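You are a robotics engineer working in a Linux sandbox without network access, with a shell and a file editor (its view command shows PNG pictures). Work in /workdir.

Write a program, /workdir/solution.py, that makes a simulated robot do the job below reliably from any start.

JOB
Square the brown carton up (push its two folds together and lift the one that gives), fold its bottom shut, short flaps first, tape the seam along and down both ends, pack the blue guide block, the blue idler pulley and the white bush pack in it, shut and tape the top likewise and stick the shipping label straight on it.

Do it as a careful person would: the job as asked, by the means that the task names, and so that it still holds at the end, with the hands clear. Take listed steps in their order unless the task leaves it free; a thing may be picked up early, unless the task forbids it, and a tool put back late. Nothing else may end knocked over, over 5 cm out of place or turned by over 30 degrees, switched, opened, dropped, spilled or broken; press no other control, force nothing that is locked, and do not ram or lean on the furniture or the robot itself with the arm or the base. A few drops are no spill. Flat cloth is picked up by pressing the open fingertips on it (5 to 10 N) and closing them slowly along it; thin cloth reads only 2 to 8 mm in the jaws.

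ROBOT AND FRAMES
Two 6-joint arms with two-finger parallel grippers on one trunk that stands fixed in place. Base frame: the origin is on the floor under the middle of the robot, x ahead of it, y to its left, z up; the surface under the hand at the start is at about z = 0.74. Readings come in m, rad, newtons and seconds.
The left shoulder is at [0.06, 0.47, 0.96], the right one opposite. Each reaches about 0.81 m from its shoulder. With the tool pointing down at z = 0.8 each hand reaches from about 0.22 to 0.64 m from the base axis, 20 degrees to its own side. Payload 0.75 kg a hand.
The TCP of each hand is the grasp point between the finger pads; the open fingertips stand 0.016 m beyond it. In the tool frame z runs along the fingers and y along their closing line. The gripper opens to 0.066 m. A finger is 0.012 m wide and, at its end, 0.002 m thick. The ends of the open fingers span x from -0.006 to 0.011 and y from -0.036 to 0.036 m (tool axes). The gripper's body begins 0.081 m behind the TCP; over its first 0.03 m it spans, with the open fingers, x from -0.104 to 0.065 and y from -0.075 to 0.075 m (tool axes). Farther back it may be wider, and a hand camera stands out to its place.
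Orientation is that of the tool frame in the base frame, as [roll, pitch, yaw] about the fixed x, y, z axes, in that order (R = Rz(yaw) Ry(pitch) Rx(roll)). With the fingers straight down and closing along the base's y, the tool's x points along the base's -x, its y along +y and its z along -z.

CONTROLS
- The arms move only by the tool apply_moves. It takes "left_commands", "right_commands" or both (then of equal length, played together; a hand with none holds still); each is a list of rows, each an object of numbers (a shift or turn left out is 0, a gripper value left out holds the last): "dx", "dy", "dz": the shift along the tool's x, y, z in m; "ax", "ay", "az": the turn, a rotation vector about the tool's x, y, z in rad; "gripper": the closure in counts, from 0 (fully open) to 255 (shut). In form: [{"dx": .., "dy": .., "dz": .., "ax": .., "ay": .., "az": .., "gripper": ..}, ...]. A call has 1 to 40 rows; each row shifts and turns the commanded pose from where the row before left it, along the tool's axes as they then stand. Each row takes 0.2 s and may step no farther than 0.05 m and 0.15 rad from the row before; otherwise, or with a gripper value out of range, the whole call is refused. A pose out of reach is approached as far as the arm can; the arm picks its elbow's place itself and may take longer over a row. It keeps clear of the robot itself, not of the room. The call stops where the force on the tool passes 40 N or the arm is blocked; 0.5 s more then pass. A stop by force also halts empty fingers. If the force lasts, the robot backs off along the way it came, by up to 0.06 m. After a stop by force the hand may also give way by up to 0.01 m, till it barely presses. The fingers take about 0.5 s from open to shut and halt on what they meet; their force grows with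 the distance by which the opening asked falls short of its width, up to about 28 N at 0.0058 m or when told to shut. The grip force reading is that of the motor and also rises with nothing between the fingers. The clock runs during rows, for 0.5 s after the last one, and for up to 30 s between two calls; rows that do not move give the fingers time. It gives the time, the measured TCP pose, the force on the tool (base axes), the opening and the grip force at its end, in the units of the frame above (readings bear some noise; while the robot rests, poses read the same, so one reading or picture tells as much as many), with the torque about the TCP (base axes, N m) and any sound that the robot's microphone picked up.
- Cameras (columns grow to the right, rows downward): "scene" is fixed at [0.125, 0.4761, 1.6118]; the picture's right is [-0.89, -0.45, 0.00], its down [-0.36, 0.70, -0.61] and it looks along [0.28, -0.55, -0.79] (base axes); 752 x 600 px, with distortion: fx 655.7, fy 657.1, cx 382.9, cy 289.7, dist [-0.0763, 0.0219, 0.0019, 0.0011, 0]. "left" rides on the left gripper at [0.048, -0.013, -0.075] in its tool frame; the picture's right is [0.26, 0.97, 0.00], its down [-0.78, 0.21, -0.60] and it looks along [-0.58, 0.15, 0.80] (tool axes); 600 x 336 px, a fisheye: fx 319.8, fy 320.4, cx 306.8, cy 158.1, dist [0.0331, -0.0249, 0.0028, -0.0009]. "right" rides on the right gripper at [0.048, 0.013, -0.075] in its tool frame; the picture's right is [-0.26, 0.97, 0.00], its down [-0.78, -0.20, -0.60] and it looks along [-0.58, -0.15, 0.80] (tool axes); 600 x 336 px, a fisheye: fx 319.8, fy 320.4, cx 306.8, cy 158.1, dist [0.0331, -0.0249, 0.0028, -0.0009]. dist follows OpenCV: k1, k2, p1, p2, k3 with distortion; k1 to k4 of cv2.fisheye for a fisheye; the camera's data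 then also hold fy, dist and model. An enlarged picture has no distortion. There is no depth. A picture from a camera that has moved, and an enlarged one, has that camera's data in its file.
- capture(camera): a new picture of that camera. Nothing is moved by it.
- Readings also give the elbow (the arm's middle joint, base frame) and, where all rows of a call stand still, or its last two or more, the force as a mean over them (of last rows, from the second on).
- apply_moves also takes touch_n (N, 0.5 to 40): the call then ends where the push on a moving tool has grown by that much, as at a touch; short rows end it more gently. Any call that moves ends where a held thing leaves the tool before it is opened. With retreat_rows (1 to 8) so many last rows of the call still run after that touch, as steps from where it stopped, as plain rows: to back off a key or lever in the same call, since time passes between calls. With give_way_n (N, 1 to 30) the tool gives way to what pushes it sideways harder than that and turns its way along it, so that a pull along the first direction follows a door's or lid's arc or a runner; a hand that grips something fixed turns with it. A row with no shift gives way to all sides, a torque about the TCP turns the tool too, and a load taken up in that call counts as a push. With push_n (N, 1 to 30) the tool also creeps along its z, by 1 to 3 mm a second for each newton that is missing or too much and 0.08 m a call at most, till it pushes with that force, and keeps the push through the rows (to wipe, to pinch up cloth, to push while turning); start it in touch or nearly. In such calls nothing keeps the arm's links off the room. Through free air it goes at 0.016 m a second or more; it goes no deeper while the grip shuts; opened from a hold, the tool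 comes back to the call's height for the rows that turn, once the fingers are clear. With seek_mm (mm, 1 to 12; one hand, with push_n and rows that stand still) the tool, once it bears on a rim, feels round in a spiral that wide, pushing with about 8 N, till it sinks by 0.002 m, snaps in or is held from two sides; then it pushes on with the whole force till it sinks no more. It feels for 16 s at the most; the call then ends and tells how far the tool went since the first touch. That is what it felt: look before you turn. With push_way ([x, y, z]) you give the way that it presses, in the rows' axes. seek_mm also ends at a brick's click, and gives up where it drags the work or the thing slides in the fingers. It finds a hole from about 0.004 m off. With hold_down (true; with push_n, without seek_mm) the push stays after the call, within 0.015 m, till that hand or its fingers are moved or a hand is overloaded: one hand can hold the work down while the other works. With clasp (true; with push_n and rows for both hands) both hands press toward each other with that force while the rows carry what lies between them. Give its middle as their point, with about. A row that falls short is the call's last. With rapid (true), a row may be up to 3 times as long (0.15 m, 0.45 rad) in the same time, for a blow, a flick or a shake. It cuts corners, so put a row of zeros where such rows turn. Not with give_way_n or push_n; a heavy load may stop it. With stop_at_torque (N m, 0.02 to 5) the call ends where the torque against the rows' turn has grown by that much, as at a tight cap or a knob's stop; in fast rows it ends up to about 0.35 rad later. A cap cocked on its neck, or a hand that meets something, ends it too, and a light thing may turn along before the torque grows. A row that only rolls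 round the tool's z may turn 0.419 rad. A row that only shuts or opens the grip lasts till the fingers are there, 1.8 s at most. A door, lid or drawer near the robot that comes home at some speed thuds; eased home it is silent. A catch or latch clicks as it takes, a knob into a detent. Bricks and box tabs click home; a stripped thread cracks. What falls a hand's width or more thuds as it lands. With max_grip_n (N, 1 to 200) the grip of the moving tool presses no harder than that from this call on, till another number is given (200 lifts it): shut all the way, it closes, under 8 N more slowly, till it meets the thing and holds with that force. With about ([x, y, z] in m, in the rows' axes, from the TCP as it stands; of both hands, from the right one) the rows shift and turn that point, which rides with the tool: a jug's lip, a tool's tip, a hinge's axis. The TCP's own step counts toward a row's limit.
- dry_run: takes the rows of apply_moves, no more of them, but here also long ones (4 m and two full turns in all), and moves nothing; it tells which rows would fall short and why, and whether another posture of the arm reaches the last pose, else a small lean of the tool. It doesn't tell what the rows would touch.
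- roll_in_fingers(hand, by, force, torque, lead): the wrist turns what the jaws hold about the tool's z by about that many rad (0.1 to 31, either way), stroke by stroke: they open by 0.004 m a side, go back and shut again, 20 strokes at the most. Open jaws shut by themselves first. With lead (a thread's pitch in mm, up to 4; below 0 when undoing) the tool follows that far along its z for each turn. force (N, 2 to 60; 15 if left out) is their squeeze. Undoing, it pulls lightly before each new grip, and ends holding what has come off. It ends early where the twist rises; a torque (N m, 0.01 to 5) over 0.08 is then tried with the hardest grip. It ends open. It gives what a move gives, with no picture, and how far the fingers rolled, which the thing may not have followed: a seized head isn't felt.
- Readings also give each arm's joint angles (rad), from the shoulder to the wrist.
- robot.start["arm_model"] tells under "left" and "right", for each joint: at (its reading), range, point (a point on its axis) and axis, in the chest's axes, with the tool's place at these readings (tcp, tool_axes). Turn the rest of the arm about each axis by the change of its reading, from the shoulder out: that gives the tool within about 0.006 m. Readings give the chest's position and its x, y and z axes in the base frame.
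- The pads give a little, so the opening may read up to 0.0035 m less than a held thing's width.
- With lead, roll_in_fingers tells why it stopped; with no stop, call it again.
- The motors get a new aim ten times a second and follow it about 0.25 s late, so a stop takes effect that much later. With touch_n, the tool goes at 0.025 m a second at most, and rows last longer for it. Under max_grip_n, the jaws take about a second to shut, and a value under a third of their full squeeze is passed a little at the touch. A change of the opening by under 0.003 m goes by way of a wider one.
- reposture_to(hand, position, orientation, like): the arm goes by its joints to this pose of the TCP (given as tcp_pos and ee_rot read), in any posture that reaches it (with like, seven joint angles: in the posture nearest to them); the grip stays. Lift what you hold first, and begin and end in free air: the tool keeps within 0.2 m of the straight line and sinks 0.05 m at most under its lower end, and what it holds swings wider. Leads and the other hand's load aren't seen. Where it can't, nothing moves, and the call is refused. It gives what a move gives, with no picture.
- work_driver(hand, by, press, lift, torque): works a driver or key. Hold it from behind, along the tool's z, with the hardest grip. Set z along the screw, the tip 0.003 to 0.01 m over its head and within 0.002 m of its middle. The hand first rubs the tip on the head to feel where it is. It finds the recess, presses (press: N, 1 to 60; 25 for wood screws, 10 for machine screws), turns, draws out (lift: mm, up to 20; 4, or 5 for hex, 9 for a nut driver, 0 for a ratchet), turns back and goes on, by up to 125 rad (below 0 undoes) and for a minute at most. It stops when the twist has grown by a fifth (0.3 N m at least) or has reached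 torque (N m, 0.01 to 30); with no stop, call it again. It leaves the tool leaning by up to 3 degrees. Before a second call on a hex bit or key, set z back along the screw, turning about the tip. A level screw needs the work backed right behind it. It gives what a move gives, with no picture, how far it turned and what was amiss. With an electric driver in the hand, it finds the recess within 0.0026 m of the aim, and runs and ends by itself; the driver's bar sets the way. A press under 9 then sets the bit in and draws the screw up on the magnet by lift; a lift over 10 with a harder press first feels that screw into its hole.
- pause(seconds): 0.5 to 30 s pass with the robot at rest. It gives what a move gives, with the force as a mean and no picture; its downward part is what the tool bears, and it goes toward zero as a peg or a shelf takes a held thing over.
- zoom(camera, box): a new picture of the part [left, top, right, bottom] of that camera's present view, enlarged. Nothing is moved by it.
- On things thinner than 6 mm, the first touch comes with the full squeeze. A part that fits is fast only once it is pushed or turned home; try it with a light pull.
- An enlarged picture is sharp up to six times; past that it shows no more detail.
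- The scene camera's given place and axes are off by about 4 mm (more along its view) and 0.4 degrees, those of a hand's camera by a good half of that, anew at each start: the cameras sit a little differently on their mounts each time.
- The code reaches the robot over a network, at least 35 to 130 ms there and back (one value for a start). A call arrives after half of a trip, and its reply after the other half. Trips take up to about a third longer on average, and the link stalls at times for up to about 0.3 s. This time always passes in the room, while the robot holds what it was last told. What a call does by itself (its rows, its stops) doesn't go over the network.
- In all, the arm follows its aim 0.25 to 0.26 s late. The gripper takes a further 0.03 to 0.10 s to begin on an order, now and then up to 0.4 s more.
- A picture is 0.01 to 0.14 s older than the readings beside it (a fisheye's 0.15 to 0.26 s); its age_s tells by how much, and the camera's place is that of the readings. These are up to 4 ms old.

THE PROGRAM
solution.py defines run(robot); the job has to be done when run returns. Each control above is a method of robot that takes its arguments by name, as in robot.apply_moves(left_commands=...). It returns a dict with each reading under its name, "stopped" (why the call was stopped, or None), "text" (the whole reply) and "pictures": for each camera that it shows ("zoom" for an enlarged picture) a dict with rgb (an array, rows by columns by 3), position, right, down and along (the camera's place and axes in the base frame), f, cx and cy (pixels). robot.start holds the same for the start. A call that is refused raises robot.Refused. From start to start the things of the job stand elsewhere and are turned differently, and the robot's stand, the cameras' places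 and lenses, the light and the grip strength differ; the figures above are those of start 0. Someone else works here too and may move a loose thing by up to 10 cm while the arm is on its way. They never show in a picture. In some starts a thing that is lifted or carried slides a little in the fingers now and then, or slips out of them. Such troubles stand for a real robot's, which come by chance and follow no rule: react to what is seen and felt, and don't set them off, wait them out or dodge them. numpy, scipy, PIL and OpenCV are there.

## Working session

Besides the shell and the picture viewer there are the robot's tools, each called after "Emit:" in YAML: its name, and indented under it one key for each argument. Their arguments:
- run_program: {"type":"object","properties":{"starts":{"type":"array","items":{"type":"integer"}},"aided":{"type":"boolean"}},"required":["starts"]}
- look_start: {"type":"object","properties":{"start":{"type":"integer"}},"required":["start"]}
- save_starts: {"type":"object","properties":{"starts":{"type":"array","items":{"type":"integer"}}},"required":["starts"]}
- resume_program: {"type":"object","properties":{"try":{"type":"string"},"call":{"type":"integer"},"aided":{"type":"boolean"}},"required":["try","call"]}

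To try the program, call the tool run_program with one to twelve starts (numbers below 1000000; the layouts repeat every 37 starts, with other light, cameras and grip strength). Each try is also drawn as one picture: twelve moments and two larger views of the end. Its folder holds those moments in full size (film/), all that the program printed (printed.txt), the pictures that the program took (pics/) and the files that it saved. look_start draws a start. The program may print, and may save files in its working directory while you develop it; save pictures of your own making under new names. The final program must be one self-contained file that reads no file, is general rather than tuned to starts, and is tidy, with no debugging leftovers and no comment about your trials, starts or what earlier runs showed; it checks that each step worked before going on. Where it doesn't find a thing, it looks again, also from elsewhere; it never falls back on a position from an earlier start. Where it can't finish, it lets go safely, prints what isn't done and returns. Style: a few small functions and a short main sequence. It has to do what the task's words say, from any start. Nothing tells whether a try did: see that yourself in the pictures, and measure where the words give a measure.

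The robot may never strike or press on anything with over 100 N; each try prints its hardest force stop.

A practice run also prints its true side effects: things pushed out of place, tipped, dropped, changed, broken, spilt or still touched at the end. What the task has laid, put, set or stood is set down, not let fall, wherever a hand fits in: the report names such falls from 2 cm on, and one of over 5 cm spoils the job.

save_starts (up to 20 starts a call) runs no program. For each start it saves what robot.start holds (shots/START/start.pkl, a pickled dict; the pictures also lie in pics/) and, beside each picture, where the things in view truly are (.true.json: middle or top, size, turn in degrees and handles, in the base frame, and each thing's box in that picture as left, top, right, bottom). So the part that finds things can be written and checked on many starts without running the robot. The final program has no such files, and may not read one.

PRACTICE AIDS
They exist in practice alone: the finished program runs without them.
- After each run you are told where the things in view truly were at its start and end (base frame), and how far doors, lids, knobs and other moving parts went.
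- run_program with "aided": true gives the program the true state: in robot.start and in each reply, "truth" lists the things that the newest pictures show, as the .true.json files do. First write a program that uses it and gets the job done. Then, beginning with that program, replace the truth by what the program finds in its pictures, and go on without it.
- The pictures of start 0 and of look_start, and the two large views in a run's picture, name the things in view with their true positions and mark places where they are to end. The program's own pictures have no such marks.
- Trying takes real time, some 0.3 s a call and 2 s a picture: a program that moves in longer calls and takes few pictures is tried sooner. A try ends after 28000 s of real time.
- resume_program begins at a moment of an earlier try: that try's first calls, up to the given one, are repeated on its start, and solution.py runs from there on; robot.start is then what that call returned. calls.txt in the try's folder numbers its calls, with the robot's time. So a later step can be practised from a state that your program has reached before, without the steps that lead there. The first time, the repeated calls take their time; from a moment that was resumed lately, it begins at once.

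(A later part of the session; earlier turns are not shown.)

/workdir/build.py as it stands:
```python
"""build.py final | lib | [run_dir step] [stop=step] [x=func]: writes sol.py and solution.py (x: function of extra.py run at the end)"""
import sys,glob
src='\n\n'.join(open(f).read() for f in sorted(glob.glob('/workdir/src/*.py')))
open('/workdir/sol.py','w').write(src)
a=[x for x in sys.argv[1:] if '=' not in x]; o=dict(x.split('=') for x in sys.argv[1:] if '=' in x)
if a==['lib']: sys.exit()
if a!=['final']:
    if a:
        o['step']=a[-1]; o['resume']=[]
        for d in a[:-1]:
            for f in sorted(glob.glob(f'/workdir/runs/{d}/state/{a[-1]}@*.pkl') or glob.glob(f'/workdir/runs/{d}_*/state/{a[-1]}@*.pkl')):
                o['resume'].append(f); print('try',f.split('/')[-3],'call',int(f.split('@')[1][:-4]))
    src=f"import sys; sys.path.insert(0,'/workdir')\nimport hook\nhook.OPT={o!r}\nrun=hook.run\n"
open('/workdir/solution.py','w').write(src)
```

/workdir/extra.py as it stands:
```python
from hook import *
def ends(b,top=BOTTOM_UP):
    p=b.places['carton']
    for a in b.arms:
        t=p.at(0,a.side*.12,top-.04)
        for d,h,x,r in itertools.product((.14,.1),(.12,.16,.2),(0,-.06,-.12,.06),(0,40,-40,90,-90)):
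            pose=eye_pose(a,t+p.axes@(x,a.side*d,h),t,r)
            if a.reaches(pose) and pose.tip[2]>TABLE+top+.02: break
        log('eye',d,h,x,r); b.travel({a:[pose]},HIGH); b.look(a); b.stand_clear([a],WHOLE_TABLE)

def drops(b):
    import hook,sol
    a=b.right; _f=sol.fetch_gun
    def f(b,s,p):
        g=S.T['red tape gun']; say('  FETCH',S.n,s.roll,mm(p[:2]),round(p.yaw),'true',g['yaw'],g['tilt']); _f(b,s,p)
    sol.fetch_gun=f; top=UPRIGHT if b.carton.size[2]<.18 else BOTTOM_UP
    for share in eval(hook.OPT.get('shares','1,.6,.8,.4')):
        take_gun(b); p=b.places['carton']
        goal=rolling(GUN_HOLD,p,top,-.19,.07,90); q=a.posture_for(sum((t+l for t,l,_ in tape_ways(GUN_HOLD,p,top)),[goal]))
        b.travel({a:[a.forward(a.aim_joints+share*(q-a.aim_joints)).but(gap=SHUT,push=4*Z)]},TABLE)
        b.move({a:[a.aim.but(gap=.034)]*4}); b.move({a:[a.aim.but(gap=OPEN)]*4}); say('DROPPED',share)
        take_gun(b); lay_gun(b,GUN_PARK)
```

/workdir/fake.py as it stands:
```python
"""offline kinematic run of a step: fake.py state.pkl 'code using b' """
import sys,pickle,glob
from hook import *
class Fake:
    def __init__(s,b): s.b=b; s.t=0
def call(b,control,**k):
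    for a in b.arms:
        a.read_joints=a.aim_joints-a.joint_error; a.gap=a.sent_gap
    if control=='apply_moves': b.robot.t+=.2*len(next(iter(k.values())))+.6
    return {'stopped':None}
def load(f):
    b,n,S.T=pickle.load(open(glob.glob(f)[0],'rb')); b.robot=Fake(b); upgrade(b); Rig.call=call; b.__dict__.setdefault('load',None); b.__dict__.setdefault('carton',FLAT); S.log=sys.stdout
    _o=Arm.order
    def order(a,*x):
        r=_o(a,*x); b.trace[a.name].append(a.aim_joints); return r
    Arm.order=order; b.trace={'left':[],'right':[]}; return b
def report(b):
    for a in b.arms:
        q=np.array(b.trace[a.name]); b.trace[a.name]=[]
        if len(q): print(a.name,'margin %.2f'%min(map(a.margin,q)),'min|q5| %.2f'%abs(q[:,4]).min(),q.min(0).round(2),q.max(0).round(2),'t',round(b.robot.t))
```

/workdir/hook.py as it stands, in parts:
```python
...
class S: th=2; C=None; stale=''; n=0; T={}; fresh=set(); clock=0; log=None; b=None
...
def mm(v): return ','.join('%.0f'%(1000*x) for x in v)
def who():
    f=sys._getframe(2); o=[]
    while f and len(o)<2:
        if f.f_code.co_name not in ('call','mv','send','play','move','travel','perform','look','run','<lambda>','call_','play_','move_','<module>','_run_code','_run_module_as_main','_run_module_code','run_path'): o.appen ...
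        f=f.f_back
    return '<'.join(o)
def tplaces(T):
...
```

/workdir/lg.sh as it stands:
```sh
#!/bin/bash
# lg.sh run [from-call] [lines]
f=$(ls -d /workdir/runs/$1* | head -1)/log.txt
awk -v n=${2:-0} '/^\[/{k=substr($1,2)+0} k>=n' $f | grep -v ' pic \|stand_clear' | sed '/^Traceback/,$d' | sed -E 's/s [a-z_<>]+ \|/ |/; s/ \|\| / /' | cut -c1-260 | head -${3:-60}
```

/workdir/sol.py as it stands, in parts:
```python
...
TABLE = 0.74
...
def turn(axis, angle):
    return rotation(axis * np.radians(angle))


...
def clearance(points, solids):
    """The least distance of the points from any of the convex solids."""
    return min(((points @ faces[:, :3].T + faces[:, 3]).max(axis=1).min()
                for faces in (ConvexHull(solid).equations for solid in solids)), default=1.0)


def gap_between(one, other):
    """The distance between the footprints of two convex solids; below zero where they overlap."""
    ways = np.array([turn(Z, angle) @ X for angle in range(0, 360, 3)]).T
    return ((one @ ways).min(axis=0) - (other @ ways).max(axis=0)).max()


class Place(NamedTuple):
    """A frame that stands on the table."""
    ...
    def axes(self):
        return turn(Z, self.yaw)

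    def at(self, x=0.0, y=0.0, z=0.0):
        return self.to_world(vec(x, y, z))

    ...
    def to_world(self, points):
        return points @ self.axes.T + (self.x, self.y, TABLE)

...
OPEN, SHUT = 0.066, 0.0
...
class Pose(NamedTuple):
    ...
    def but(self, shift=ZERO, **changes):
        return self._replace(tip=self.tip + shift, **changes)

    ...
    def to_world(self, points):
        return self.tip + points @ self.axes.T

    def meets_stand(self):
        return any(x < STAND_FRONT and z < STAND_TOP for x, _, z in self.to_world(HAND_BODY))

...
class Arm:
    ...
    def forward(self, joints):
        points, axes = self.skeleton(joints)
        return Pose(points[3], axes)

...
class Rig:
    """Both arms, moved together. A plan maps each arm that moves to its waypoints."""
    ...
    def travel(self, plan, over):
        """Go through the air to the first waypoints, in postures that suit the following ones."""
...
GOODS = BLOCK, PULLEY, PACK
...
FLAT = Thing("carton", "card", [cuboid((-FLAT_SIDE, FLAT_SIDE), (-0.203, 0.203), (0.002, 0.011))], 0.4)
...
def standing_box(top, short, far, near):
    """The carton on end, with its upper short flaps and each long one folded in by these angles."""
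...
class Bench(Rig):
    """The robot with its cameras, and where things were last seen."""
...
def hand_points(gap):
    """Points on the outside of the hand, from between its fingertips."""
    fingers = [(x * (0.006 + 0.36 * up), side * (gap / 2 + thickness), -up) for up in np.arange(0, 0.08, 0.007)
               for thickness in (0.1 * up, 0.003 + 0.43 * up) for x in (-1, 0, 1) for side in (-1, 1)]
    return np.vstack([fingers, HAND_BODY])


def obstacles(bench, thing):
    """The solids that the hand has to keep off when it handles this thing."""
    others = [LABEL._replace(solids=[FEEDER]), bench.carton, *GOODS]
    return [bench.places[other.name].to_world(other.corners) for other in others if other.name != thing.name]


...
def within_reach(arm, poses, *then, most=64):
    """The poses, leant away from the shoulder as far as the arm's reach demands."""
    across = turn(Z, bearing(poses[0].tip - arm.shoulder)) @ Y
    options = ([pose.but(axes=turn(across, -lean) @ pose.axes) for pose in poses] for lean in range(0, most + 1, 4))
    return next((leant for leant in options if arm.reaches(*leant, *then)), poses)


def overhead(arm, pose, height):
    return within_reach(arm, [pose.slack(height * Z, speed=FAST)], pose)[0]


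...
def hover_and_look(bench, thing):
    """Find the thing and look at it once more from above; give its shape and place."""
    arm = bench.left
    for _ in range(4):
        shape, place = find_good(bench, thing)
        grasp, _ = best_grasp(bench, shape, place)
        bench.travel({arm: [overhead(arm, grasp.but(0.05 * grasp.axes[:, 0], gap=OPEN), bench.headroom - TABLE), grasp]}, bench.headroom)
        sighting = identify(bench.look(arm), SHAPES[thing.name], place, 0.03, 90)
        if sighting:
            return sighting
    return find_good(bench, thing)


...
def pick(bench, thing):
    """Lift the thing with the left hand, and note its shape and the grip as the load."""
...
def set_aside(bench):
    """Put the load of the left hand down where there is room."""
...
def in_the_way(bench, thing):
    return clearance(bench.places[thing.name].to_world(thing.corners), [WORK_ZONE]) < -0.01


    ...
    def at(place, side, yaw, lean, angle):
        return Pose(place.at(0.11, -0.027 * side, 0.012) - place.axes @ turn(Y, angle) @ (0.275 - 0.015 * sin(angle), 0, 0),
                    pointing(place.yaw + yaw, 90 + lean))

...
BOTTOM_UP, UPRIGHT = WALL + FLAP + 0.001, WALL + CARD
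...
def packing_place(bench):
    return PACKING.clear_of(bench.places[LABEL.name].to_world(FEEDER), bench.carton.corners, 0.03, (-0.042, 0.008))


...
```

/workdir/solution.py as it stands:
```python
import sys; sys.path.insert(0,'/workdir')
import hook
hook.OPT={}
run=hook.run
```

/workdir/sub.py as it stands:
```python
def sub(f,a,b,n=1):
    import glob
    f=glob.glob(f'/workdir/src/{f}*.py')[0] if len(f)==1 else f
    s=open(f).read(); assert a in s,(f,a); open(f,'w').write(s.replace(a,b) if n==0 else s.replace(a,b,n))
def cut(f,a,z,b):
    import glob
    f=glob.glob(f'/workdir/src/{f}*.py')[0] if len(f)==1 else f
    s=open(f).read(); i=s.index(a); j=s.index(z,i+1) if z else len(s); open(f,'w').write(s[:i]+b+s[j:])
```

```bash
cd /workdir && python3 - <<'E'
from sub import *
sub('d','''        bench.travel({arm: [overhead(arm, grasp.but(0.05 * grasp.axes[:, 0], gap=OPEN), bench.headroom - TABLE), grasp]}, bench.headroom)
''','''        hover = grasp.but(0.05 * grasp.axes[:, 0] + (bench.headroom - TABLE) * Z, gap=OPEN)
        bench.travel({arm: [*within_reach(arm, [hover], grasp), grasp]}, bench.headroom)
''')
E
python3 build.py lib; cat > tmp/mc_pick.py <<'E'
import sys; sys.path.insert(0,'/workdir')
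from fake import *
import sol,json,multiprocessing,collections
def one(seed):
    n=seed%37; b=load('runs/081_start0/state/2@*'); S.log=sys.stdout if 'V' in os.environ else open(os.devnull,'w'); T={}; rng=np.random.default_rng(seed); out=[]
    for f in glob.glob(f'shots/{n}/pics/*.true.json'):
        d=json.load(open(f)); T.update({t['name']:t for t in (d if isinstance(d,list) else d['things'])})
    b.places.update(tplaces(T)); b.table_front=.28; b.table_left=.45
    Bench.look=lambda s,arm=None:type("V",(),{"blank":lambda *a:0})()
    sol.locate=lambda v,t,p,r,s:(p,1 if not t.roll else 0); sol.holds=lambda b:b.load is not None
    th=GOODS[rng.integers(3)]
    if not in_the_way(b,th): b.carton=standing_box(UPRIGHT,0,0,0); b.places['carton']=packing_place(b)
    p=b.places[th.name]
    for _ in range(200):
        q=Place(*(p.at()+rng.uniform(.04,.1)*turn(Z,rng.uniform(0,360))@X)[:2],p.yaw+rng.uniform(-20,20))
        if all(gap_between(q.to_world(th.corners),s)>.005 for s in obstacles(b,th)) and q.x>.26: break
    else: return seed,None,[]
    b.places[th.name]=q
    _m=Rig.move
    def mv(s,plan):
        for a in s.arms: s.trace[a.name]=[a.aim_joints]
        r=_m(s,plan)
        for a in plan:
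            Q=np.array(s.trace[a.name])
            if abs(Q[:,4]).min()<.1: out.append('straight '+who())
            if min(map(a.margin,Q))<0: out.append('limit '+who())
            if any(a.forward(x).meets_stand() for x in Q): out.append('stand '+who())
            c=min(clearance(a.forward(x).to_world(hand_points(.05)),obstacles(b,th)) for x in Q)
            if c<-.003: out.append(f'hit {c*1000:.0f} '+who())
        return r
    Rig.move=mv
    try: pick(b,th); set_aside(b)
    except Failed as e: out.append('FAIL '+'<'.join(f.name for f in traceback.extract_tb(e.__traceback__)[1:-2])+' '+str(e))
    return seed,f'{th.name} {mm(q[:2])} y{q.yaw:.0f} {"flat" if b.carton is FLAT else "box"}',out
if __name__=='__main__':
    with multiprocessing.Pool(4,maxtasksperchild=1) as P:
        R=P.map(one,list(map(int,sys.argv[1:])) or range(240),1)
    for s,q,o in R:
        if o: print(s,q,*o)
    print(sum(q is not None for s,q,o in R))
E
time python3 tmp/mc_pick.py | cut -c1-170
```

```text
2 bush pack 541,17 y75 box hit -19 pick<one
39 bush pack 505,20 y75 box hit -18 pick<one
143 bush pack 605,-38 y26 flat FAIL pick the bush pack is out of reach
217 bush pack 613,-28 y11 flat FAIL pick the bush pack is out of reach
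224 bush pack 509,56 y71 box hit -16 pick<one
238
real	6m29.010s
user	11m7.153s
sys	0m7.794s
```

```bash
cd /workdir; python3 build.py
```

```text
(no output)
```

Emit:
run_program:
  starts: [17,18,19,20,21,23,25,34]
  aided: true

```text
start 17: the program ran to its end; ended at 927 s after 391 calls; force stops 0; side effects: none; picture: runs/102_start17/film.png
truly, at the start (base frame, m): brown carton middle [0.442, -0.159, 0.742], turned -92.0 degrees; blue guide block middle [0.423, 0.096, 0.754], turned 134.0 degrees; brown carton inside top [0.397, -0.158, 0.828], turned -92.0 degrees; blue idler pulley middle [0.29, 0.136, 0.753], turned -84.0 degrees; white bush pack middle [0.458, 0.234, 0.755], turned -33.0 degrees; shipping label middle [0.587, 0.093, 0.815], turned -121.0 degrees; brown carton left bottom flap middle [0.353, -0.122, 0.749], turned to 0.0 degrees (shut 90.0, open 0.0); brown carton front bottom flap middle [0.348, -0.157, 0.742], turned to 0.0 degrees (shut 90.0, open 0.0); brown carton left wall middle [0.443, -0.124, 0.749], turned to 2.0 degrees (shut 90.0, open 0.0); brown carton back bottom flap middle [0.343, -0.326, 0.752], turned to 0.0 degrees (shut 90.0, open 0.0); brown carton back wall middle [0.437, -0.329, 0.752], turned to 178.0 degrees (shut 90.0, open 0.0); brown carton left top flap middle [0.533, -0.127, 0.749], turned to 0.0 degrees (shut 90.0, open 0.0); brown carton front top flap middle [0.536, -0.162, 0.742], turned to 0.0 degrees (shut 90.0, open 0.0); brown carton back top flap middle [0.53, -0.332, 0.752], turned to 0.0 degrees (shut 90.0, open 0.0)
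truly, at the end (base frame, m): brown carton middle [0.434, -0.092, 0.792], turned -42.0 degrees; brown carton inside top [0.376, -0.157, 0.748], turned -42.0 degrees; blue idler pulley middle [0.39, -0.215, 0.76], turned -102.0 degrees; white bush pack middle [0.34, -0.176, 0.761], turned -40.0 degrees; shipping label middle [0.587, 0.093, 0.815], turned -121.0 degrees; brown carton back top flap middle [0.319, -0.222, 0.886], turned to 0.5 degrees (shut 90.0, open 0.0); brown carton right top flap middle [0.435, -0.209, 0.841], turned to 87.4 degrees (shut 90.0, open 0.0); brown carton back wall middle [0.318, -0.222, 0.792], turned to 90.2 degrees (shut 90.0, open 0.0); brown carton front top flap middle [0.411, -0.117, 0.87], turned to 51.8 degrees (shut 90.0, open 0.0); brown carton right wall middle [0.467, -0.238, 0.792], turned to 89.8 degrees (shut 90.0, open 0.0); brown carton left top flap middle [0.317, -0.105, 0.841], turned to 87.5 degrees (shut 90.0, open 0.0); brown carton right bottom flap middle [0.435, -0.209, 0.745], turned to 89.7 degrees (shut 90.0, open 0.0); brown carton left wall middle [0.285, -0.076, 0.792], turned to 89.8 degrees (shut 90.0, open 0.0); red tape gun middle [0.483, -0.609, 0.769], turned -2.0 degrees
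truly, parts that move: brown carton left bottom flap turns from 90 (shut) to 0 (open) degrees: 0 at the start, 0 to 150.8 on the way, 89.7 at the end; brown carton front bottom flap turns from 90 (shut) to 0 (open) degrees: 0 at the start, 0 to 90.3 on the way, 90 at the end; brown carton left wall turns from 90 (shut) to 0 (open) degrees: 2 at the start, 2 to 135 on the way, 89.8 at the end; brown carton back bottom flap turns from 90 (shut) to 0 (open) degrees: 0 at the start, 0 to 90.5 on the way, 90 at the end; brown carton back wall turns from 90 (shut) to 0 (open) degrees: 178 at the start, 45 to 178 on the way, 90.2 at the end; brown carton left top flap turns from 90 (shut) to 0 (open) degrees: 0 at the start, 0 to 137.1 on the way, 87.5 at the end; brown carton front top flap turns from 90 (shut) to 0 (open) degrees: 0 at the start, -0.3 to 90.3 on the way, 51.8 at the end; brown carton back top flap turns from 90 (shut) to 0 (open) degrees: 0 at the start, 0 to 1.8 on the way, 0.5 at the end
FAILED step 9 call 391 927s: the left hand cannot work at [ 0.308 -0.062  0.814] C 376,-157,792 y48 up90 p0 w90 bb90 ft51 lb89 lt87 rb89 rt87

start 18: the program ran to its end; ended at 1237 s after 491 calls; force stops 0; side effects: none; picture: runs/102_start18/film.png
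truly, at the start (base frame, m): brown carton middle [0.432, -0.145, 0.742], turned -83.0 degrees; blue guide block middle [0.393, 0.131, 0.754], turned -91.0 degrees; brown carton inside top [0.388, -0.151, 0.828], turned -83.0 degrees; blue idler pulley middle [0.296, 0.038, 0.753], turned 131.0 degrees; white bush pack middle [0.413, 0.258, 0.755], turned 106.0 degrees; shipping label middle [0.565, 0.106, 0.815], turned -102.0 degrees; brown carton left bottom flap middle [0.339, -0.121, 0.749], turned to 0.0 degrees (shut 90.0, open 0.0); brown carton front bottom flap middle [0.339, -0.156, 0.742], turned to 0.0 degrees (shut 90.0, open 0.0); brown carton left wall middle [0.428, -0.111, 0.749], turned to 2.0 degrees (shut 90.0, open 0.0); brown carton back bottom flap middle [0.359, -0.325, 0.752], turned to 0.0 degrees (shut 90.0, open 0.0); brown carton left top flap middle [0.517, -0.1, 0.749], turned to 0.0 degrees (shut 90.0, open 0.0); brown carton back wall middle [0.452, -0.314, 0.752], turned to 178.0 degrees (shut 90.0, open 0.0); brown carton front top flap middle [0.525, -0.134, 0.742], turned to 0.0 degrees (shut 90.0, open 0.0); brown carton right bottom flap middle [0.367, -0.36, 0.745], turned to -0.0 degrees (shut 90.0, open 0.0); brown carton right wall middle [0.456, -0.349, 0.745], turned to 2.0 degrees (shut 90.0, open 0.0); label feeder middle [0.59, 0.101, 0.777], turned -102.0 degrees
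truly, at the end (base frame, m): brown carton middle [0.451, -0.104, 0.792], turned -51.0 degrees; shipping label middle [0.414, -0.135, 0.845], turned -139.0 degrees; red tape gun middle [0.501, -0.509, 0.769], turned 13.0 degrees; brown carton right top flap middle [0.434, -0.222, 0.839], turned to 90.0 degrees (shut 90.0, open 0.0); brown carton right wall middle [0.462, -0.255, 0.792], turned to 88.8 degrees (shut 90.0, open 0.0); brown carton back top flap middle [0.352, -0.19, 0.843], turned to 90.1 degrees (shut 90.0, open 0.0); brown carton back wall middle [0.319, -0.217, 0.792], turned to 91.2 degrees (shut 90.0, open 0.0); brown carton front top flap middle [0.418, -0.132, 0.843], turned to 90.3 degrees (shut 90.0, open 0.0); brown carton left top flap middle [0.336, -0.099, 0.838], turned to 91.8 degrees (shut 90.0, open 0.0)
truly, parts that move: brown carton left bottom flap turns from 90 (shut) to 0 (open) degrees: 0 at the start, 0 to 149.1 on the way, 89.7 at the end; brown carton front bottom flap turns from 90 (shut) to 0 (open) degrees: 0 at the start, 0 to 90.3 on the way, 90 at the end; brown carton left wall turns from 90 (shut) to 0 (open) degrees: 2 at the start, 2 to 135 on the way, 88.8 at the end; brown carton back bottom flap turns from 90 (shut) to 0 (open) degrees: 0 at the start, 0 to 90.5 on the way, 90 at the end; brown carton left top flap turns from 90 (shut) to 0 (open) degrees: 0 at the start, 0 to 150.7 on the way, 91.8 at the end; brown carton back wall turns from 90 (shut) to 0 (open) degrees: 178 at the start, 45 to 178 on the way, 91.2 at the end; brown carton front top flap turns from 90 (shut) to 0 (open) degrees: 0 at the start, -0.3 to 90.4 on the way, 90.3 at the end; brown carton right bottom flap turns from 90 (shut)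 to 0 (open) degrees: -0 at the start, -0 to 157.5 on the way, 89.7 at the end
DONE 1237s call 491 C 385,-161,792 y39 up90 p0 w89 bt90 ft90 lt91 rt90

start 19: the program ran to its end; ended at 366 s after 182 calls; force stops 0; side effects: none; picture: runs/102_start19/film.png
truly, at the start (base frame, m): brown carton middle [0.449, -0.067, 0.742], turned -87.0 degrees; blue guide block middle [0.45, 0.16, 0.754], turned -152.0 degrees; brown carton inside top [0.404, -0.07, 0.828], turned -87.0 degrees; blue idler pulley middle [0.389, 0.301, 0.753], turned 26.0 degrees; white bush pack middle [0.511, 0.335, 0.755], turned -12.0 degrees; shipping label middle [0.591, 0.191, 0.815], turned -96.0 degrees; label feeder middle [0.617, 0.188, 0.777], turned -96.0 degrees; brown carton left bottom flap middle [0.357, -0.037, 0.749], turned to 0.0 degrees (shut 90.0, open 0.0); brown carton front bottom flap middle [0.355, -0.072, 0.742], turned to 0.0 degrees (shut 90.0, open 0.0); brown carton left wall middle [0.447, -0.032, 0.749], turned to 2.0 degrees (shut 90.0, open 0.0); brown carton back bottom flap middle [0.364, -0.242, 0.752], turned to 0.0 degrees (shut 90.0, open 0.0); brown carton right bottom flap middle [0.369, -0.277, 0.745], turned to -0.0 degrees (shut 90.0, open 0.0); brown carton back wall middle [0.457, -0.237, 0.752], turned to 178.0 degrees (shut 90.0, open 0.0); brown carton left top flap middle [0.537, -0.028, 0.749], turned to 0.0 degrees (shut 90.0, open 0.0); brown carton front top flap middle [0.543, -0.063, 0.742], turned to 0.0 degrees (shut 90.0, open 0.0); brown carton back top flap middle [0.551, -0.232, 0.752], turned to 0.0 degrees (shut 90.0, open 0.0)
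truly, at the end (base frame, m): brown carton middle [0.295, -0.189, 0.876], turned -49.0 degrees; blue guide block middle [0.458, 0.218, 0.754], turned -91.0 degrees; brown carton inside top [0.36, -0.132, 0.921], turned -49.0 degrees; blue idler pulley middle [0.389, 0.301, 0.753], turned 26.0 degrees; white bush pack middle [0.511, 0.335, 0.755], turned -12.0 degrees; shipping label middle [0.591, 0.191, 0.815], turned -96.0 degrees; brown carton left bottom flap middle [0.3, -0.077, 0.966], turned to 0.8 degrees (shut 90.0, open 0.0); brown carton right bottom flap middle [0.458, -0.261, 0.966], turned to 0.0 degrees (shut 90.0, open 0.0); brown carton left wall middle [0.3, -0.077, 0.876], turned to 61.8 degrees (shut 90.0, open 0.0); brown carton right wall middle [0.458, -0.261, 0.876], turned to 61.8 degrees (shut 90.0, open 0.0); brown carton front bottom flap middle [0.295, -0.189, 0.97], turned to 0.3 degrees (shut 90.0, open 0.0); brown carton back bottom flap middle [0.463, -0.149, 0.97], turned to 0.0 degrees (shut 90.0, open 0.0); brown carton back wall middle [0.463, -0.149, 0.876], turned to 118.2 degrees (shut 90.0, open 0.0); brown carton left top flap middle [0.3, -0.077, 0.787], turned to 0.0 degrees (shut 90.0, open 0.0); brown carton right top flap middle [0.458, -0.261, 0.787], turned to -0.0 degrees (shut 90.0, open 0.0); brown carton front top flap middle [0.295, -0.189, 0.783], turned to 0.2 degrees (shut 90.0, open 0.0)
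truly, parts that move: brown carton left bottom flap turns from 90 (shut) to 0 (open) degrees: 0 at the start, 0 to 0.8 on the way, 0.8 at the end; brown carton front bottom flap turns from 90 (shut) to 0 (open) degrees: 0 at the start, 0 to 0.3 on the way, 0.3 at the end; brown carton left wall turns from 90 (shut) to 0 (open) degrees: 2 at the start, 2 to 134.9 on the way, 61.8 at the end; brown carton back bottom flap turns from 90 (shut) to 0 (open) degrees: 0 at the start, 0 to 0 on the way, 0 at the end; brown carton right bottom flap turns from 90 (shut) to 0 (open) degrees: -0 at the start, -0 to -0 on the way, 0 at the end; brown carton back wall turns from 90 (shut) to 0 (open) degrees: 178 at the start, 45.1 to 178 on the way, 118.2 at the end; brown carton left top flap turns from 90 (shut) to 0 (open) degrees: 0 at the start, 0 to 0 on the way, 0 at the end; brown carton front top flap turns from 90 (shut) to 0 (open) degrees: 0 at the start, 0 to 0.6 on the way, 0.2 at the end
FAILED step 5 call 182 366s: the carton does not stay within reach C 379,-169,876 y41 up-90 p0 w62

start 20: the program ran to its end; ended at 728 s after 317 calls; force stops 0; side effects: tape gun on the floor; picture: runs/102_start20/film.png
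truly, at the start (base frame, m): brown carton middle [0.382, -0.138, 0.742], turned -76.0 degrees; blue guide block middle [0.436, 0.115, 0.754], turned 141.0 degrees; brown carton inside top [0.339, -0.149, 0.828], turned -76.0 degrees; blue idler pulley middle [0.315, 0.044, 0.753], turned -171.0 degrees; white bush pack middle [0.304, 0.262, 0.755], turned -17.0 degrees; shipping label middle [0.61, 0.032, 0.815], turned -91.0 degrees; brown carton back wall middle [0.422, -0.303, 0.752], turned to 178.0 degrees (shut 90.0, open 0.0); brown carton right wall middle [0.43, -0.338, 0.745], turned to 2.0 degrees (shut 90.0, open 0.0); brown carton back bottom flap middle [0.331, -0.325, 0.752], turned to 0.0 degrees (shut 90.0, open 0.0); brown carton back top flap middle [0.513, -0.281, 0.752], turned to 0.0 degrees (shut 90.0, open 0.0); brown carton right bottom flap middle [0.343, -0.358, 0.745], turned to -0.0 degrees (shut 90.0, open 0.0); brown carton right top flap middle [0.517, -0.316, 0.745], turned to -0.0 degrees (shut 90.0, open 0.0); brown carton left wall middle [0.374, -0.104, 0.749], turned to 2.0 degrees (shut 90.0, open 0.0); brown carton front bottom flap middle [0.291, -0.16, 0.742], turned to 0.0 degrees (shut 90.0, open 0.0); brown carton front top flap middle [0.473, -0.116, 0.742], turned to 0.0 degrees (shut 90.0, open 0.0); brown carton left bottom flap middle [0.286, -0.125, 0.749], turned to 0.0 degrees (shut 90.0, open 0.0)
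truly, at the end (base frame, m): brown carton middle [0.315, -0.219, 0.876], turned -51.0 degrees; blue guide block middle [0.424, 0.224, 0.754], turned 90.0 degrees; brown carton inside top [0.382, -0.164, 0.921], turned -51.0 degrees; blue idler pulley middle [0.539, 0.223, 0.753], turned -102.0 degrees; white bush pack middle [0.304, 0.262, 0.755], turned -17.0 degrees; shipping label middle [0.61, 0.032, 0.815], turned -91.0 degrees; brown carton right bottom flap middle [0.432, -0.226, 0.919], turned to 95.6 degrees (shut 90.0, open 0.0); brown carton right wall middle [0.459, -0.259, 0.876], turned to 89.5 degrees (shut 90.0, open 0.0); brown carton front bottom flap middle [0.348, -0.191, 0.927], turned to 90.5 degrees (shut 90.0, open 0.0); label feeder middle [0.636, 0.032, 0.777], turned -91.0 degrees; brown carton back bottom flap middle [0.417, -0.138, 0.927], turned to 90.5 degrees (shut 90.0, open 0.0); brown carton right top flap middle [0.459, -0.259, 0.787], turned to -0.0 degrees (shut 90.0, open 0.0); brown carton front top flap middle [0.316, -0.218, 0.783], turned to 2.2 degrees (shut 90.0, open 0.0); brown carton left bottom flap middle [0.333, -0.103, 0.92], turned to 94.2 degrees (shut 90.0, open 0.0); brown carton back wall middle [0.45, -0.11, 0.876], turned to 90.5 degrees (shut 90.0, open 0.0); brown carton left wall middle [0.306, -0.07, 0.876], turned to 89.5 degrees (shut 90.0, open 0.0)
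truly, parts that move: brown carton back wall turns from 90 (shut) to 0 (open) degrees: 178 at the start, 45 to 178 on the way, 90.5 at the end; brown carton right wall turns from 90 (shut) to 0 (open) degrees: 2 at the start, 2 to 135 on the way, 89.5 at the end; brown carton back bottom flap turns from 90 (shut) to 0 (open) degrees: 0 at the start, 0 to 90.6 on the way, 90.5 at the end; brown carton back top flap turns from 90 (shut) to 0 (open) degrees: 0 at the start, -1.9 to 1.7 on the way, -0.1 at the end; brown carton right bottom flap turns from 90 (shut) to 0 (open) degrees: -0 at the start, -0 to 156.5 on the way, 95.6 at the end; brown carton right top flap turns from 90 (shut) to 0 (open) degrees: -0 at the start, -0 to -0 on the way, -0 at the end; brown carton left wall turns from 90 (shut) to 0 (open) degrees: 2 at the start, 2 to 135 on the way, 89.5 at the end; brown carton front bottom flap turns from 90 (shut) to 0 (open) degrees: 0 at the start, 0 to 90.5 on the way, 90.5 at the end
  ! call 241 lay_gun<put_gun stopped in row 29 (right hand): the held thing left the tool; the commanded pose is now the measured one {'heard': 'thud'}
FAILED step 6 call 317 728s: the tape gun is not to be seen C 382,-165,876 y39 up-90 p-0 w90 bb90 fb90 ft2 lb94 rb95

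start 21: the program ran to its end; ended at 1300 s after 523 calls; force stops 0; side effects: none; picture: runs/102_start21/film.png
truly, at the start (base frame, m): blue guide block middle [0.441, -0.026, 0.754], turned -108.0 degrees; brown carton inside top [0.382, -0.213, 0.828], turned -90.0 degrees; blue idler pulley middle [0.354, 0.114, 0.753], turned 34.0 degrees; white bush pack middle [0.472, 0.133, 0.755], turned 81.0 degrees; shipping label middle [0.587, 0.147, 0.815], turned -104.0 degrees; brown carton back wall middle [0.427, -0.383, 0.752], turned to 178.0 degrees (shut 90.0, open 0.0); brown carton back bottom flap middle [0.333, -0.383, 0.752], turned to 0.0 degrees (shut 90.0, open 0.0); brown carton left wall middle [0.427, -0.178, 0.749], turned to 2.0 degrees (shut 90.0, open 0.0); brown carton right wall middle [0.427, -0.418, 0.745], turned to 2.0 degrees (shut 90.0, open 0.0); brown carton front bottom flap middle [0.333, -0.213, 0.742], turned to 0.0 degrees (shut 90.0, open 0.0); brown carton back top flap middle [0.52, -0.383, 0.752], turned to 0.0 degrees (shut 90.0, open 0.0); brown carton left bottom flap middle [0.337, -0.178, 0.749], turned to 0.0 degrees (shut 90.0, open 0.0); brown carton right bottom flap middle [0.337, -0.418, 0.745], turned to -0.0 degrees (shut 90.0, open 0.0); brown carton front top flap middle [0.521, -0.213, 0.742], turned to 0.0 degrees (shut 90.0, open 0.0); brown carton left top flap middle [0.517, -0.178, 0.749], turned to 0.0 degrees (shut 90.0, open 0.0); brown carton right top flap middle [0.517, -0.418, 0.745], turned to -0.0 degrees (shut 90.0, open 0.0)
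truly, at the end (base frame, m): brown carton middle [0.459, -0.107, 0.792], turned -51.0 degrees; shipping label middle [0.423, -0.139, 0.845], turned -140.0 degrees; red tape gun middle [0.597, -0.611, 0.769], turned 9.0 degrees; brown carton right wall middle [0.47, -0.258, 0.792], turned to 88.8 degrees (shut 90.0, open 0.0); brown carton right top flap middle [0.442, -0.225, 0.839], turned to 90.0 degrees (shut 90.0, open 0.0)
truly, parts that move: brown carton back wall turns from 90 (shut) to 0 (open) degrees: 178 at the start, 45 to 178 on the way, 91.2 at the end; brown carton back bottom flap turns from 90 (shut) to 0 (open) degrees: 0 at the start, 0 to 90.5 on the way, 90 at the end; brown carton left wall turns from 90 (shut) to 0 (open) degrees: 2 at the start, 2 to 135 on the way, 88.8 at the end; brown carton right wall turns from 90 (shut) to 0 (open) degrees: 2 at the start, 2 to 135 on the way, 88.8 at the end; brown carton front bottom flap turns from 90 (shut) to 0 (open) degrees: 0 at the start, 0 to 90.3 on the way, 90 at the end; brown carton back top flap turns from 90 (shut) to 0 (open) degrees: 0 at the start, -1.4 to 90.3 on the way, 90.1 at the end; brown carton left bottom flap turns from 90 (shut) to 0 (open) degrees: 0 at the start, 0 to 148.8 on the way, 89.7 at the end; brown carton right bottom flap turns from 90 (shut) to 0 (open) degrees: -0 at the start, -0 to 158.2 on the way, 89.7 at the end
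DONE 1300s call 523 C 393,-163,792 y39 up90 p-0 w89 rt90

start 23: the program ran to its end; ended at 717 s after 309 calls; force stops 0; side effects: tape gun on the floor; picture: runs/102_start23/film.png
truly, at the start (base frame, m): brown carton middle [0.42, -0.115, 0.742], turned -90.0 degrees; blue guide block middle [0.313, 0.138, 0.754], turned 2.0 degrees; brown carton inside top [0.375, -0.115, 0.828], turned -90.0 degrees; blue idler pulley middle [0.474, 0.243, 0.753], turned 91.0 degrees; white bush pack middle [0.432, 0.102, 0.755], turned 138.0 degrees; shipping label middle [0.535, 0.12, 0.815], turned -90.0 degrees; brown carton left bottom flap middle [0.33, -0.08, 0.749], turned to 0.0 degrees (shut 90.0, open 0.0); brown carton front bottom flap middle [0.326, -0.115, 0.742], turned to 0.0 degrees (shut 90.0, open 0.0); brown carton left wall middle [0.42, -0.08, 0.749], turned to 2.0 degrees (shut 90.0, open 0.0); brown carton back bottom flap middle [0.326, -0.285, 0.752], turned to 0.0 degrees (shut 90.0, open 0.0); brown carton back wall middle [0.42, -0.285, 0.752], turned to 178.0 degrees (shut 90.0, open 0.0); brown carton right bottom flap middle [0.33, -0.32, 0.745], turned to -0.0 degrees (shut 90.0, open 0.0); brown carton left top flap middle [0.51, -0.08, 0.749], turned to 0.0 degrees (shut 90.0, open 0.0); brown carton front top flap middle [0.514, -0.115, 0.742], turned to 0.0 degrees (shut 90.0, open 0.0); label feeder middle [0.561, 0.12, 0.777], turned -90.0 degrees; brown carton right wall middle [0.42, -0.32, 0.745], turned to 2.0 degrees (shut 90.0, open 0.0)
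truly, at the end (base frame, m): brown carton middle [0.31, -0.206, 0.876], turned -46.0 degrees; blue guide block middle [0.325, 0.224, 0.754], turned -90.0 degrees; brown carton inside top [0.372, -0.145, 0.921], turned -46.0 degrees; blue idler pulley middle [0.474, 0.243, 0.753], turned 91.0 degrees; white bush pack middle [0.558, 0.289, 0.755], turned 91.0 degrees; shipping label middle [0.535, 0.12, 0.815], turned -90.0 degrees; label feeder middle [0.561, 0.12, 0.777], turned -90.0 degrees; brown carton right bottom flap middle [0.429, -0.202, 0.92], turned to 93.9 degrees (shut 90.0, open 0.0); brown carton front bottom flap middle [0.341, -0.175, 0.927], turned to 90.3 degrees (shut 90.0, open 0.0); brown carton right wall middle [0.458, -0.234, 0.876], turned to 88.9 degrees (shut 90.0, open 0.0); brown carton back bottom flap middle [0.406, -0.117, 0.927], turned to 90.4 degrees (shut 90.0, open 0.0); brown carton front top flap middle [0.311, -0.205, 0.783], turned to 1.3 degrees (shut 90.0, open 0.0); brown carton right top flap middle [0.458, -0.233, 0.787], turned to 1.1 degrees (shut 90.0, open 0.0); brown carton left bottom flap middle [0.318, -0.09, 0.922], turned to 92.0 degrees (shut 90.0, open 0.0); brown carton back wall middle [0.437, -0.087, 0.876], turned to 91.1 degrees (shut 90.0, open 0.0)
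truly, parts that move: brown carton left bottom flap turns from 90 (shut) to 0 (open) degrees: 0 at the start, 0 to 150.1 on the way, 92 at the end; brown carton front bottom flap turns from 90 (shut) to 0 (open) degrees: 0 at the start, 0 to 90.4 on the way, 90.3 at the end; brown carton left wall turns from 90 (shut) to 0 (open) degrees: 2 at the start, 2 to 135 on the way, 88.9 at the end; brown carton back bottom flap turns from 90 (shut) to 0 (open) degrees: 0 at the start, 0 to 90.5 on the way, 90.4 at the end; brown carton back wall turns from 90 (shut) to 0 (open) degrees: 178 at the start, 45 to 178 on the way, 91.1 at the end; brown carton right bottom flap turns from 90 (shut) to 0 (open) degrees: -0 at the start, -0 to 154.3 on the way, 93.9 at the end; brown carton left top flap turns from 90 (shut) to 0 (open) degrees: 0 at the start, 0 to 0 on the way, 0 at the end; brown carton front top flap turns from 90 (shut) to 0 (open) degrees: 0 at the start, -0.5 to 4.8 on the way, 1.3 at the end
  ! call 232 lay_gun<put_gun stopped in row 19 (right hand): the held thing left the tool; the commanded pose is now the measured one {}
FAILED step 6 call 309 717s: the tape gun is not to be seen C 373,-147,876 y44 up-90 p-0 w89 bb90 fb90 ft1 lb92 rb93 rt1

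start 25: the program ran to its end; ended at 1208 s after 490 calls; force stops 0; side effects: none; picture: runs/102_start25/film.png
truly, at the start (base frame, m): brown carton middle [0.332, -0.137, 0.742], turned -73.0 degrees; blue guide block middle [0.444, 0.079, 0.754], turned -110.0 degrees; brown carton inside top [0.289, -0.15, 0.828], turned -73.0 degrees; blue idler pulley middle [0.309, 0.186, 0.753], turned 127.0 degrees; white bush pack middle [0.29, 0.067, 0.755], turned 4.0 degrees; shipping label middle [0.597, 0.09, 0.815], turned -57.0 degrees; brown carton back wall middle [0.38, -0.3, 0.752], turned to 178.0 degrees (shut 90.0, open 0.0); brown carton left top flap middle [0.408, -0.077, 0.749], turned to 0.0 degrees (shut 90.0, open 0.0); brown carton back bottom flap middle [0.291, -0.327, 0.752], turned to 0.0 degrees (shut 90.0, open 0.0); brown carton left wall middle [0.322, -0.103, 0.749], turned to 2.0 degrees (shut 90.0, open 0.0); brown carton back top flap middle [0.47, -0.273, 0.752], turned to 0.0 degrees (shut 90.0, open 0.0); brown carton front bottom flap middle [0.242, -0.164, 0.742], turned to 0.0 degrees (shut 90.0, open 0.0); brown carton left bottom flap middle [0.236, -0.129, 0.749], turned to 0.0 degrees (shut 90.0, open 0.0); brown carton front top flap middle [0.422, -0.11, 0.742], turned to 0.0 degrees (shut 90.0, open 0.0); label feeder middle [0.618, 0.104, 0.777], turned -57.0 degrees
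truly, at the end (base frame, m): brown carton middle [0.46, -0.112, 0.792], turned -53.0 degrees; shipping label middle [0.427, -0.145, 0.845], turned -146.0 degrees; red tape gun middle [0.452, -0.578, 0.769], turned -10.0 degrees; brown carton right wall middle [0.465, -0.263, 0.792], turned to 88.8 degrees (shut 90.0, open 0.0); brown carton right top flap middle [0.438, -0.229, 0.839], turned to 90.0 degrees (shut 90.0, open 0.0); brown carton back top flap middle [0.358, -0.193, 0.843], turned to 90.1 degrees (shut 90.0, open 0.0); brown carton back wall middle [0.323, -0.219, 0.792], turned to 91.2 degrees (shut 90.0, open 0.0); brown carton front top flap middle [0.425, -0.138, 0.843], turned to 90.3 degrees (shut 90.0, open 0.0)
truly, parts that move: brown carton back wall turns from 90 (shut) to 0 (open) degrees: 178 at the start, 45.1 to 178 on the way, 91.2 at the end; brown carton left top flap turns from 90 (shut) to 0 (open) degrees: 0 at the start, 0 to 151 on the way, 92 at the end; brown carton back bottom flap turns from 90 (shut) to 0 (open) degrees: 0 at the start, 0 to 90.3 on the way, 90 at the end; brown carton left wall turns from 90 (shut) to 0 (open) degrees: 2 at the start, 2 to 134.9 on the way, 88.8 at the end; brown carton back top flap turns from 90 (shut) to 0 (open) degrees: 0 at the start, -0.9 to 90.3 on the way, 90.1 at the end; brown carton front bottom flap turns from 90 (shut) to 0 (open) degrees: 0 at the start, 0 to 90.3 on the way, 90 at the end; brown carton left bottom flap turns from 90 (shut) to 0 (open) degrees: 0 at the start, 0 to 150.7 on the way, 89.7 at the end; brown carton front top flap turns from 90 (shut) to 0 (open) degrees: 0 at the start, 0 to 90.4 on the way, 90.3 at the end
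DONE 1208s call 490 C 392,-165,792 y37 up90 p0 w89 bt90 ft90 rt90

start 34: the program ran to its end; ended at 959 s after 389 calls; force stops 0; side effects: none; picture: runs/102_start34/film.png
truly, at the start (base frame, m): brown carton middle [0.47, -0.165, 0.742], turned -90.0 degrees; blue guide block middle [0.323, 0.011, 0.754], turned -167.0 degrees; brown carton inside top [0.425, -0.165, 0.828], turned -90.0 degrees; blue idler pulley middle [0.343, 0.168, 0.753], turned 130.0 degrees; white bush pack middle [0.469, 0.218, 0.755], turned -168.0 degrees; shipping label middle [0.585, 0.07, 0.815], turned -90.0 degrees; brown carton back bottom flap middle [0.376, -0.335, 0.752], turned to 0.0 degrees (shut 90.0, open 0.0); brown carton back wall middle [0.47, -0.335, 0.752], turned to 178.0 degrees (shut 90.0, open 0.0); brown carton right bottom flap middle [0.38, -0.37, 0.745], turned to -0.0 degrees (shut 90.0, open 0.0); brown carton right wall middle [0.47, -0.37, 0.745], turned to 2.0 degrees (shut 90.0, open 0.0); brown carton front bottom flap middle [0.376, -0.165, 0.742], turned to 0.0 degrees (shut 90.0, open 0.0); brown carton left bottom flap middle [0.38, -0.13, 0.749], turned to 0.0 degrees (shut 90.0, open 0.0); brown carton left wall middle [0.47, -0.13, 0.749], turned to 2.0 degrees (shut 90.0, open 0.0); brown carton back top flap middle [0.564, -0.335, 0.752], turned to 0.0 degrees (shut 90.0, open 0.0); brown carton right top flap middle [0.56, -0.37, 0.745], turned to -0.0 degrees (shut 90.0, open 0.0); brown carton front top flap middle [0.564, -0.165, 0.742], turned to 0.0 degrees (shut 90.0, open 0.0)
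truly, at the end (base frame, m): brown carton middle [0.405, -0.125, 0.792], turned -40.0 degrees; blue guide block middle [0.363, -0.152, 0.761], turned -128.0 degrees; blue idler pulley middle [0.357, -0.253, 0.76], turned 12.0 degrees; white bush pack middle [0.312, -0.209, 0.761], turned 139.0 degrees; shipping label middle [0.585, 0.07, 0.815], turned -90.0 degrees; brown carton back top flap middle [0.295, -0.258, 0.886], turned to 1.2 degrees (shut 90.0, open 0.0); brown carton left top flap middle [0.29, -0.14, 0.844], turned to 83.3 degrees (shut 90.0, open 0.0); brown carton left wall middle [0.257, -0.113, 0.792], turned to 89.4 degrees (shut 90.0, open 0.0); brown carton back wall middle [0.294, -0.258, 0.792], turned to 90.6 degrees (shut 90.0, open 0.0); brown carton left bottom flap middle [0.29, -0.141, 0.745], turned to 89.7 degrees (shut 90.0, open 0.0)
truly, parts that move: brown carton back bottom flap turns from 90 (shut) to 0 (open) degrees: 0 at the start, 0 to 90.5 on the way, 90 at the end; brown carton back wall turns from 90 (shut) to 0 (open) degrees: 178 at the start, 45 to 178 on the way, 90.6 at the end; brown carton right bottom flap turns from 90 (shut) to 0 (open) degrees: -0 at the start, -0 to 156.6 on the way, 89.7 at the end; brown carton right wall turns from 90 (shut) to 0 (open) degrees: 2 at the start, 2 to 135 on the way, 89.4 at the end; brown carton front bottom flap turns from 90 (shut) to 0 (open) degrees: 0 at the start, 0 to 90.4 on the way, 90 at the end; brown carton left bottom flap turns from 90 (shut) to 0 (open) degrees: 0 at the start, 0 to 149.9 on the way, 89.7 at the end; brown carton left wall turns from 90 (shut) to 0 (open) degrees: 2 at the start, 2 to 135 on the way, 89.4 at the end; brown carton back top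 flap turns from 90 (shut) to 0 (open) degrees: 0 at the start, -2.1 to 4.6 on the way, 1.2 at the end
FAILED step 9 call 389 959s: the left hand cannot work at [ 0.308 -0.062  0.814] C 350,-192,792 y50 up90 p0 w89 bt1 lb89 lt83
```

```bash
cd /workdir && ./lg.sh 102_start20 221 22 | cut -c1-190; ./lg.sh 102_start23 230 4 | cut -c1-190; ls runs/102_start20/my | tr '\n' ' ' | cut -c1-1500 | tr ' ' '\n' | grep png | tail -22 | tr '\n' ' '; ls runs/102_start20/my/24*png runs/102_start23/my/23*png
```

```text
[221] 508 | l 339,-110,935 e -1,-0,2 f -2,3,20 o65 | r 542,-329,1159 e 3,-2,-11 f 1,0,-6 o22 ROLLER 6,-193,58 sl90 hand91 F 1,-0,-6 t92 C 382,-165,876 y39 up-90 p0 w90 bb90 fb90 ft2 lb94 rb9
[222] 510 | l 339,-110,935 e -1,-0,2 f -1,3,21 o65 | r 516,-296,1137 e 2,-0,-4 f 5,1,-2 o22 ROLLER 9,-135,41 sl95 hand95 F 5,-2,-2 t93 C 382,-165,876 y39 up-90 p0 w90 bb90 fb90 ft2 lb94 rb95
[225] 516 | l 339,-110,935 e -2,-1,2 f -2,5,21 o65 | r 584,-388,937 e 2,-1,-8 f 13,-7,-4 o22 ROLLER 2,-136,-54 sl148 hand149 F 6,-14,-4 t90 C 382,-165,876 y39 up-90 p0 w90 bb90 fb90 lb94 rb9
[226] 517 | l 339,-110,935 e -2,-1,2 f -2,4,21 o65 | r 584,-387,937 e 2,-0,-8 f -1,-3,-5 o22 ROLLER 4,-137,-56 sl147 hand149 F -2,-2,-5 t90 C 382,-165,876 y39 up-90 p0 w90 bb90 fb90 lb94 rb9
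  ! call 227 follows<roll_tape  {'heard': 'rip, rip'}
[227] 519 | l 338,-110,935 e -2,-1,2 f -2,1,19 o65 | r 579,-373,1016 e 0,11,-9 f 1,1,-6 o22 ROLLER 3,-126,17 sl145 hand147 F 2,-0,-6 t89 C 382,-165,876 y39 up-90 p0 w90 bb90 fb90 ft3 lb94 rb
  ! call 228 follows<roll_tape  {'heard': 'rip'}
[228] 523 | l 338,-110,935 e -2,-1,2 f -0,-1,19 o65 | r 496,-280,1103 e 0,-3,1 f 4,-1,10 o22 ROLLER -1,-98,12 sl100 hand98 F 3,-3,10 t90 C 382,-165,876 y39 up-90 p0 w90 bb90 fb90 ft3 lb94 rb
[229] 524 | l 338,-110,935 e -2,-1,2 f -1,1,18 o65 | r 496,-280,1103 e 1,-4,1 f 1,0,5 o22 ROLLER -4,-99,12 sl100 hand98 F 1,-0,5 t90 C 382,-165,876 y39 up-90 p0 w90 bb90 fb90 ft3 lb94 rb95
  ! call 230 follows<roll_tape  {'heard': 'rip'}
[230] 526 | l 338,-110,935 e -2,-1,2 f -1,1,20 o65 | r 441,-210,1111 e 1,-4,2 f 3,0,8 o22 ROLLER -2,-41,12 sl89 hand88 F 2,-2,8 t90 C 382,-165,876 y39 up-90 p0 w90 bb90 fb90 ft3 lb94 rb95
[231] 532 | l 424,-109,936 e 1,-0,3 f 2,-2,21 o0 | r 441,-210,1110 e 1,-4,1 f 2,0,8 o22 ROLLER -2,-41,12 sl89 hand88 F 2,-1,8 t90 C 382,-165,876 y39 up-90 p0 w90 bb90 fb90 lb94 rb95
[232] 533 | l 424,-109,937 e 1,-0,4 f 2,-2,22 o0 | r 441,-210,1110 e 1,-4,1 f 2,0,7 o22 ROLLER -2,-41,12 sl89 hand88 F 2,-1,7 t90 C 382,-165,876 y39 up-90 p0 w90 bb90 fb90 lb94 rb95
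  ! call 233 follows<roll_tape  {'heard': 'rip, rip, rip'}
[233] 536 | l 424,-109,936 e 1,-0,3 f 2,-1,23 o0 | r 332,-62,1112 e 6,-4,1 f 1,-3,8 o22 ROLLER 1,111,12 sl79 hand79 F -2,-3,8 t89 C 382,-165,876 y39 up-90 p0 w90 bb90 fb90 lb94 rb95
  ! call 234 follows<roll_tape  {'heard': 'rip'}
[234] 540 | l 424,-109,936 e 2,-0,3 f 1,-1,22 o0 | r 246,46,1029 e 3,-1,-4 f -4,0,-3 o23 ROLLER 2,136,-29 sl38 hand33 F -3,3,-3 t89 C 382,-165,876 y39 up-90 p0 w90 bb90 fb90 lb94 rb95
[235] 540 | l 424,-109,936 e 2,-0,3 f 1,-1,22 o0 | r 245,45,1026 e 2,-1,-7 f -4,12,-3 o23 ROLLER 3,135,-32 sl39 hand32 F 4,12,-3 t89 C 382,-165,876 y39 up-90 p0 w90 bb90 fb90 lb94 rb95
  ! call 236 follows<roll_tape  {'heard': 'rip, snap'}
[236] 545 | l 424,-109,936 e 1,-0,3 f 2,-1,22 o0 | r 258,30,1091 e 2,-1,-7 f 1,6,-2 o23 ROLLER 8,244,-8 sl84 hand79 F 5,4,-2 t91 C 382,-165,876 y39 up-90 p0 w90 bb90 fb90 lb94 rb95
[237] 548 | l 424,-109,936 e 1,-0,3 f 1,1,23 o0 | r 313,-36,1164 e 2,-0,-6 f 1,2,-7 o22 ROLLER 13,183,67 sl92 hand89 F 2,1,-7 t92 C 382,-165,876 y39 up-90 p0 w90 bb90 fb90 lb94 rb95
[238] 550 | l 478,-16,1012 e 2,-0,-11 f 3,-4,0 o0 | r 312,-36,1165 e 1,-1,-5 f 1,2,-5 o22 ROLLER 13,182,67 sl92 hand90 F 3,1,-5 t92 C 382,-164,876 y39 up-90 p0 w90 bb90 fb90 lb94 rb95
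[230] 545 | l 331,469,1049 e 1,-1,-1 f 4,-1,1 o66 | r 312,-34,1166 e 3,0,-4 f 2,3,-5 o22 ROLLER 13,187,66 sl92 hand90 F 3,1,-5 t91 C 384,-160,876 y40 up-90 p0 w89 bb90 fb90 ft2 lb92 rb94
[231] 549 | r 541,-329,1168 e 4,-4,-2 f -4,-2,-8 o22 ROLLER -3,-187,70 sl92 hand90 F -4,2,-8 t91 C 384,-160,876 y40 up-90 p-0 w89 bb90 fb90 lb92 rb94
  ! call 232 lay_gun<put_gun stopped in row 19 (right hand): the held thing left the tool; the commanded pose is now the measured one {}
[232] 553 | r 581,-406,1035 e 0,0,0 f -2,-0,-2 o0 ROLLER 6,-215,-35 sl-157 hand144 F -1,1,-2 t90 C 373,-147,876 y44 up-90 p-0 w89 bb90 fb90 ft1 lb92 rb93 rt1
108_scene.png 111_right.png 114_right.png 123_right.png 127_scene.png 129_scene.png 137_scene.png 139_scene.png 147_scene.png 149_scene.png 166_scene.png 169_left.png 183_scene.png 186_right.png 194_scene.png 202_scene.png 211_scene.png 214_right.png 224_left.png 245_right.png 248_scene.png 251_right.png runs/102_start20/my/245_right.png
runs/102_start20/my/248_scene.png
runs/102_start23/my/236_right.png
runs/102_start23/my/239_scene.png
```

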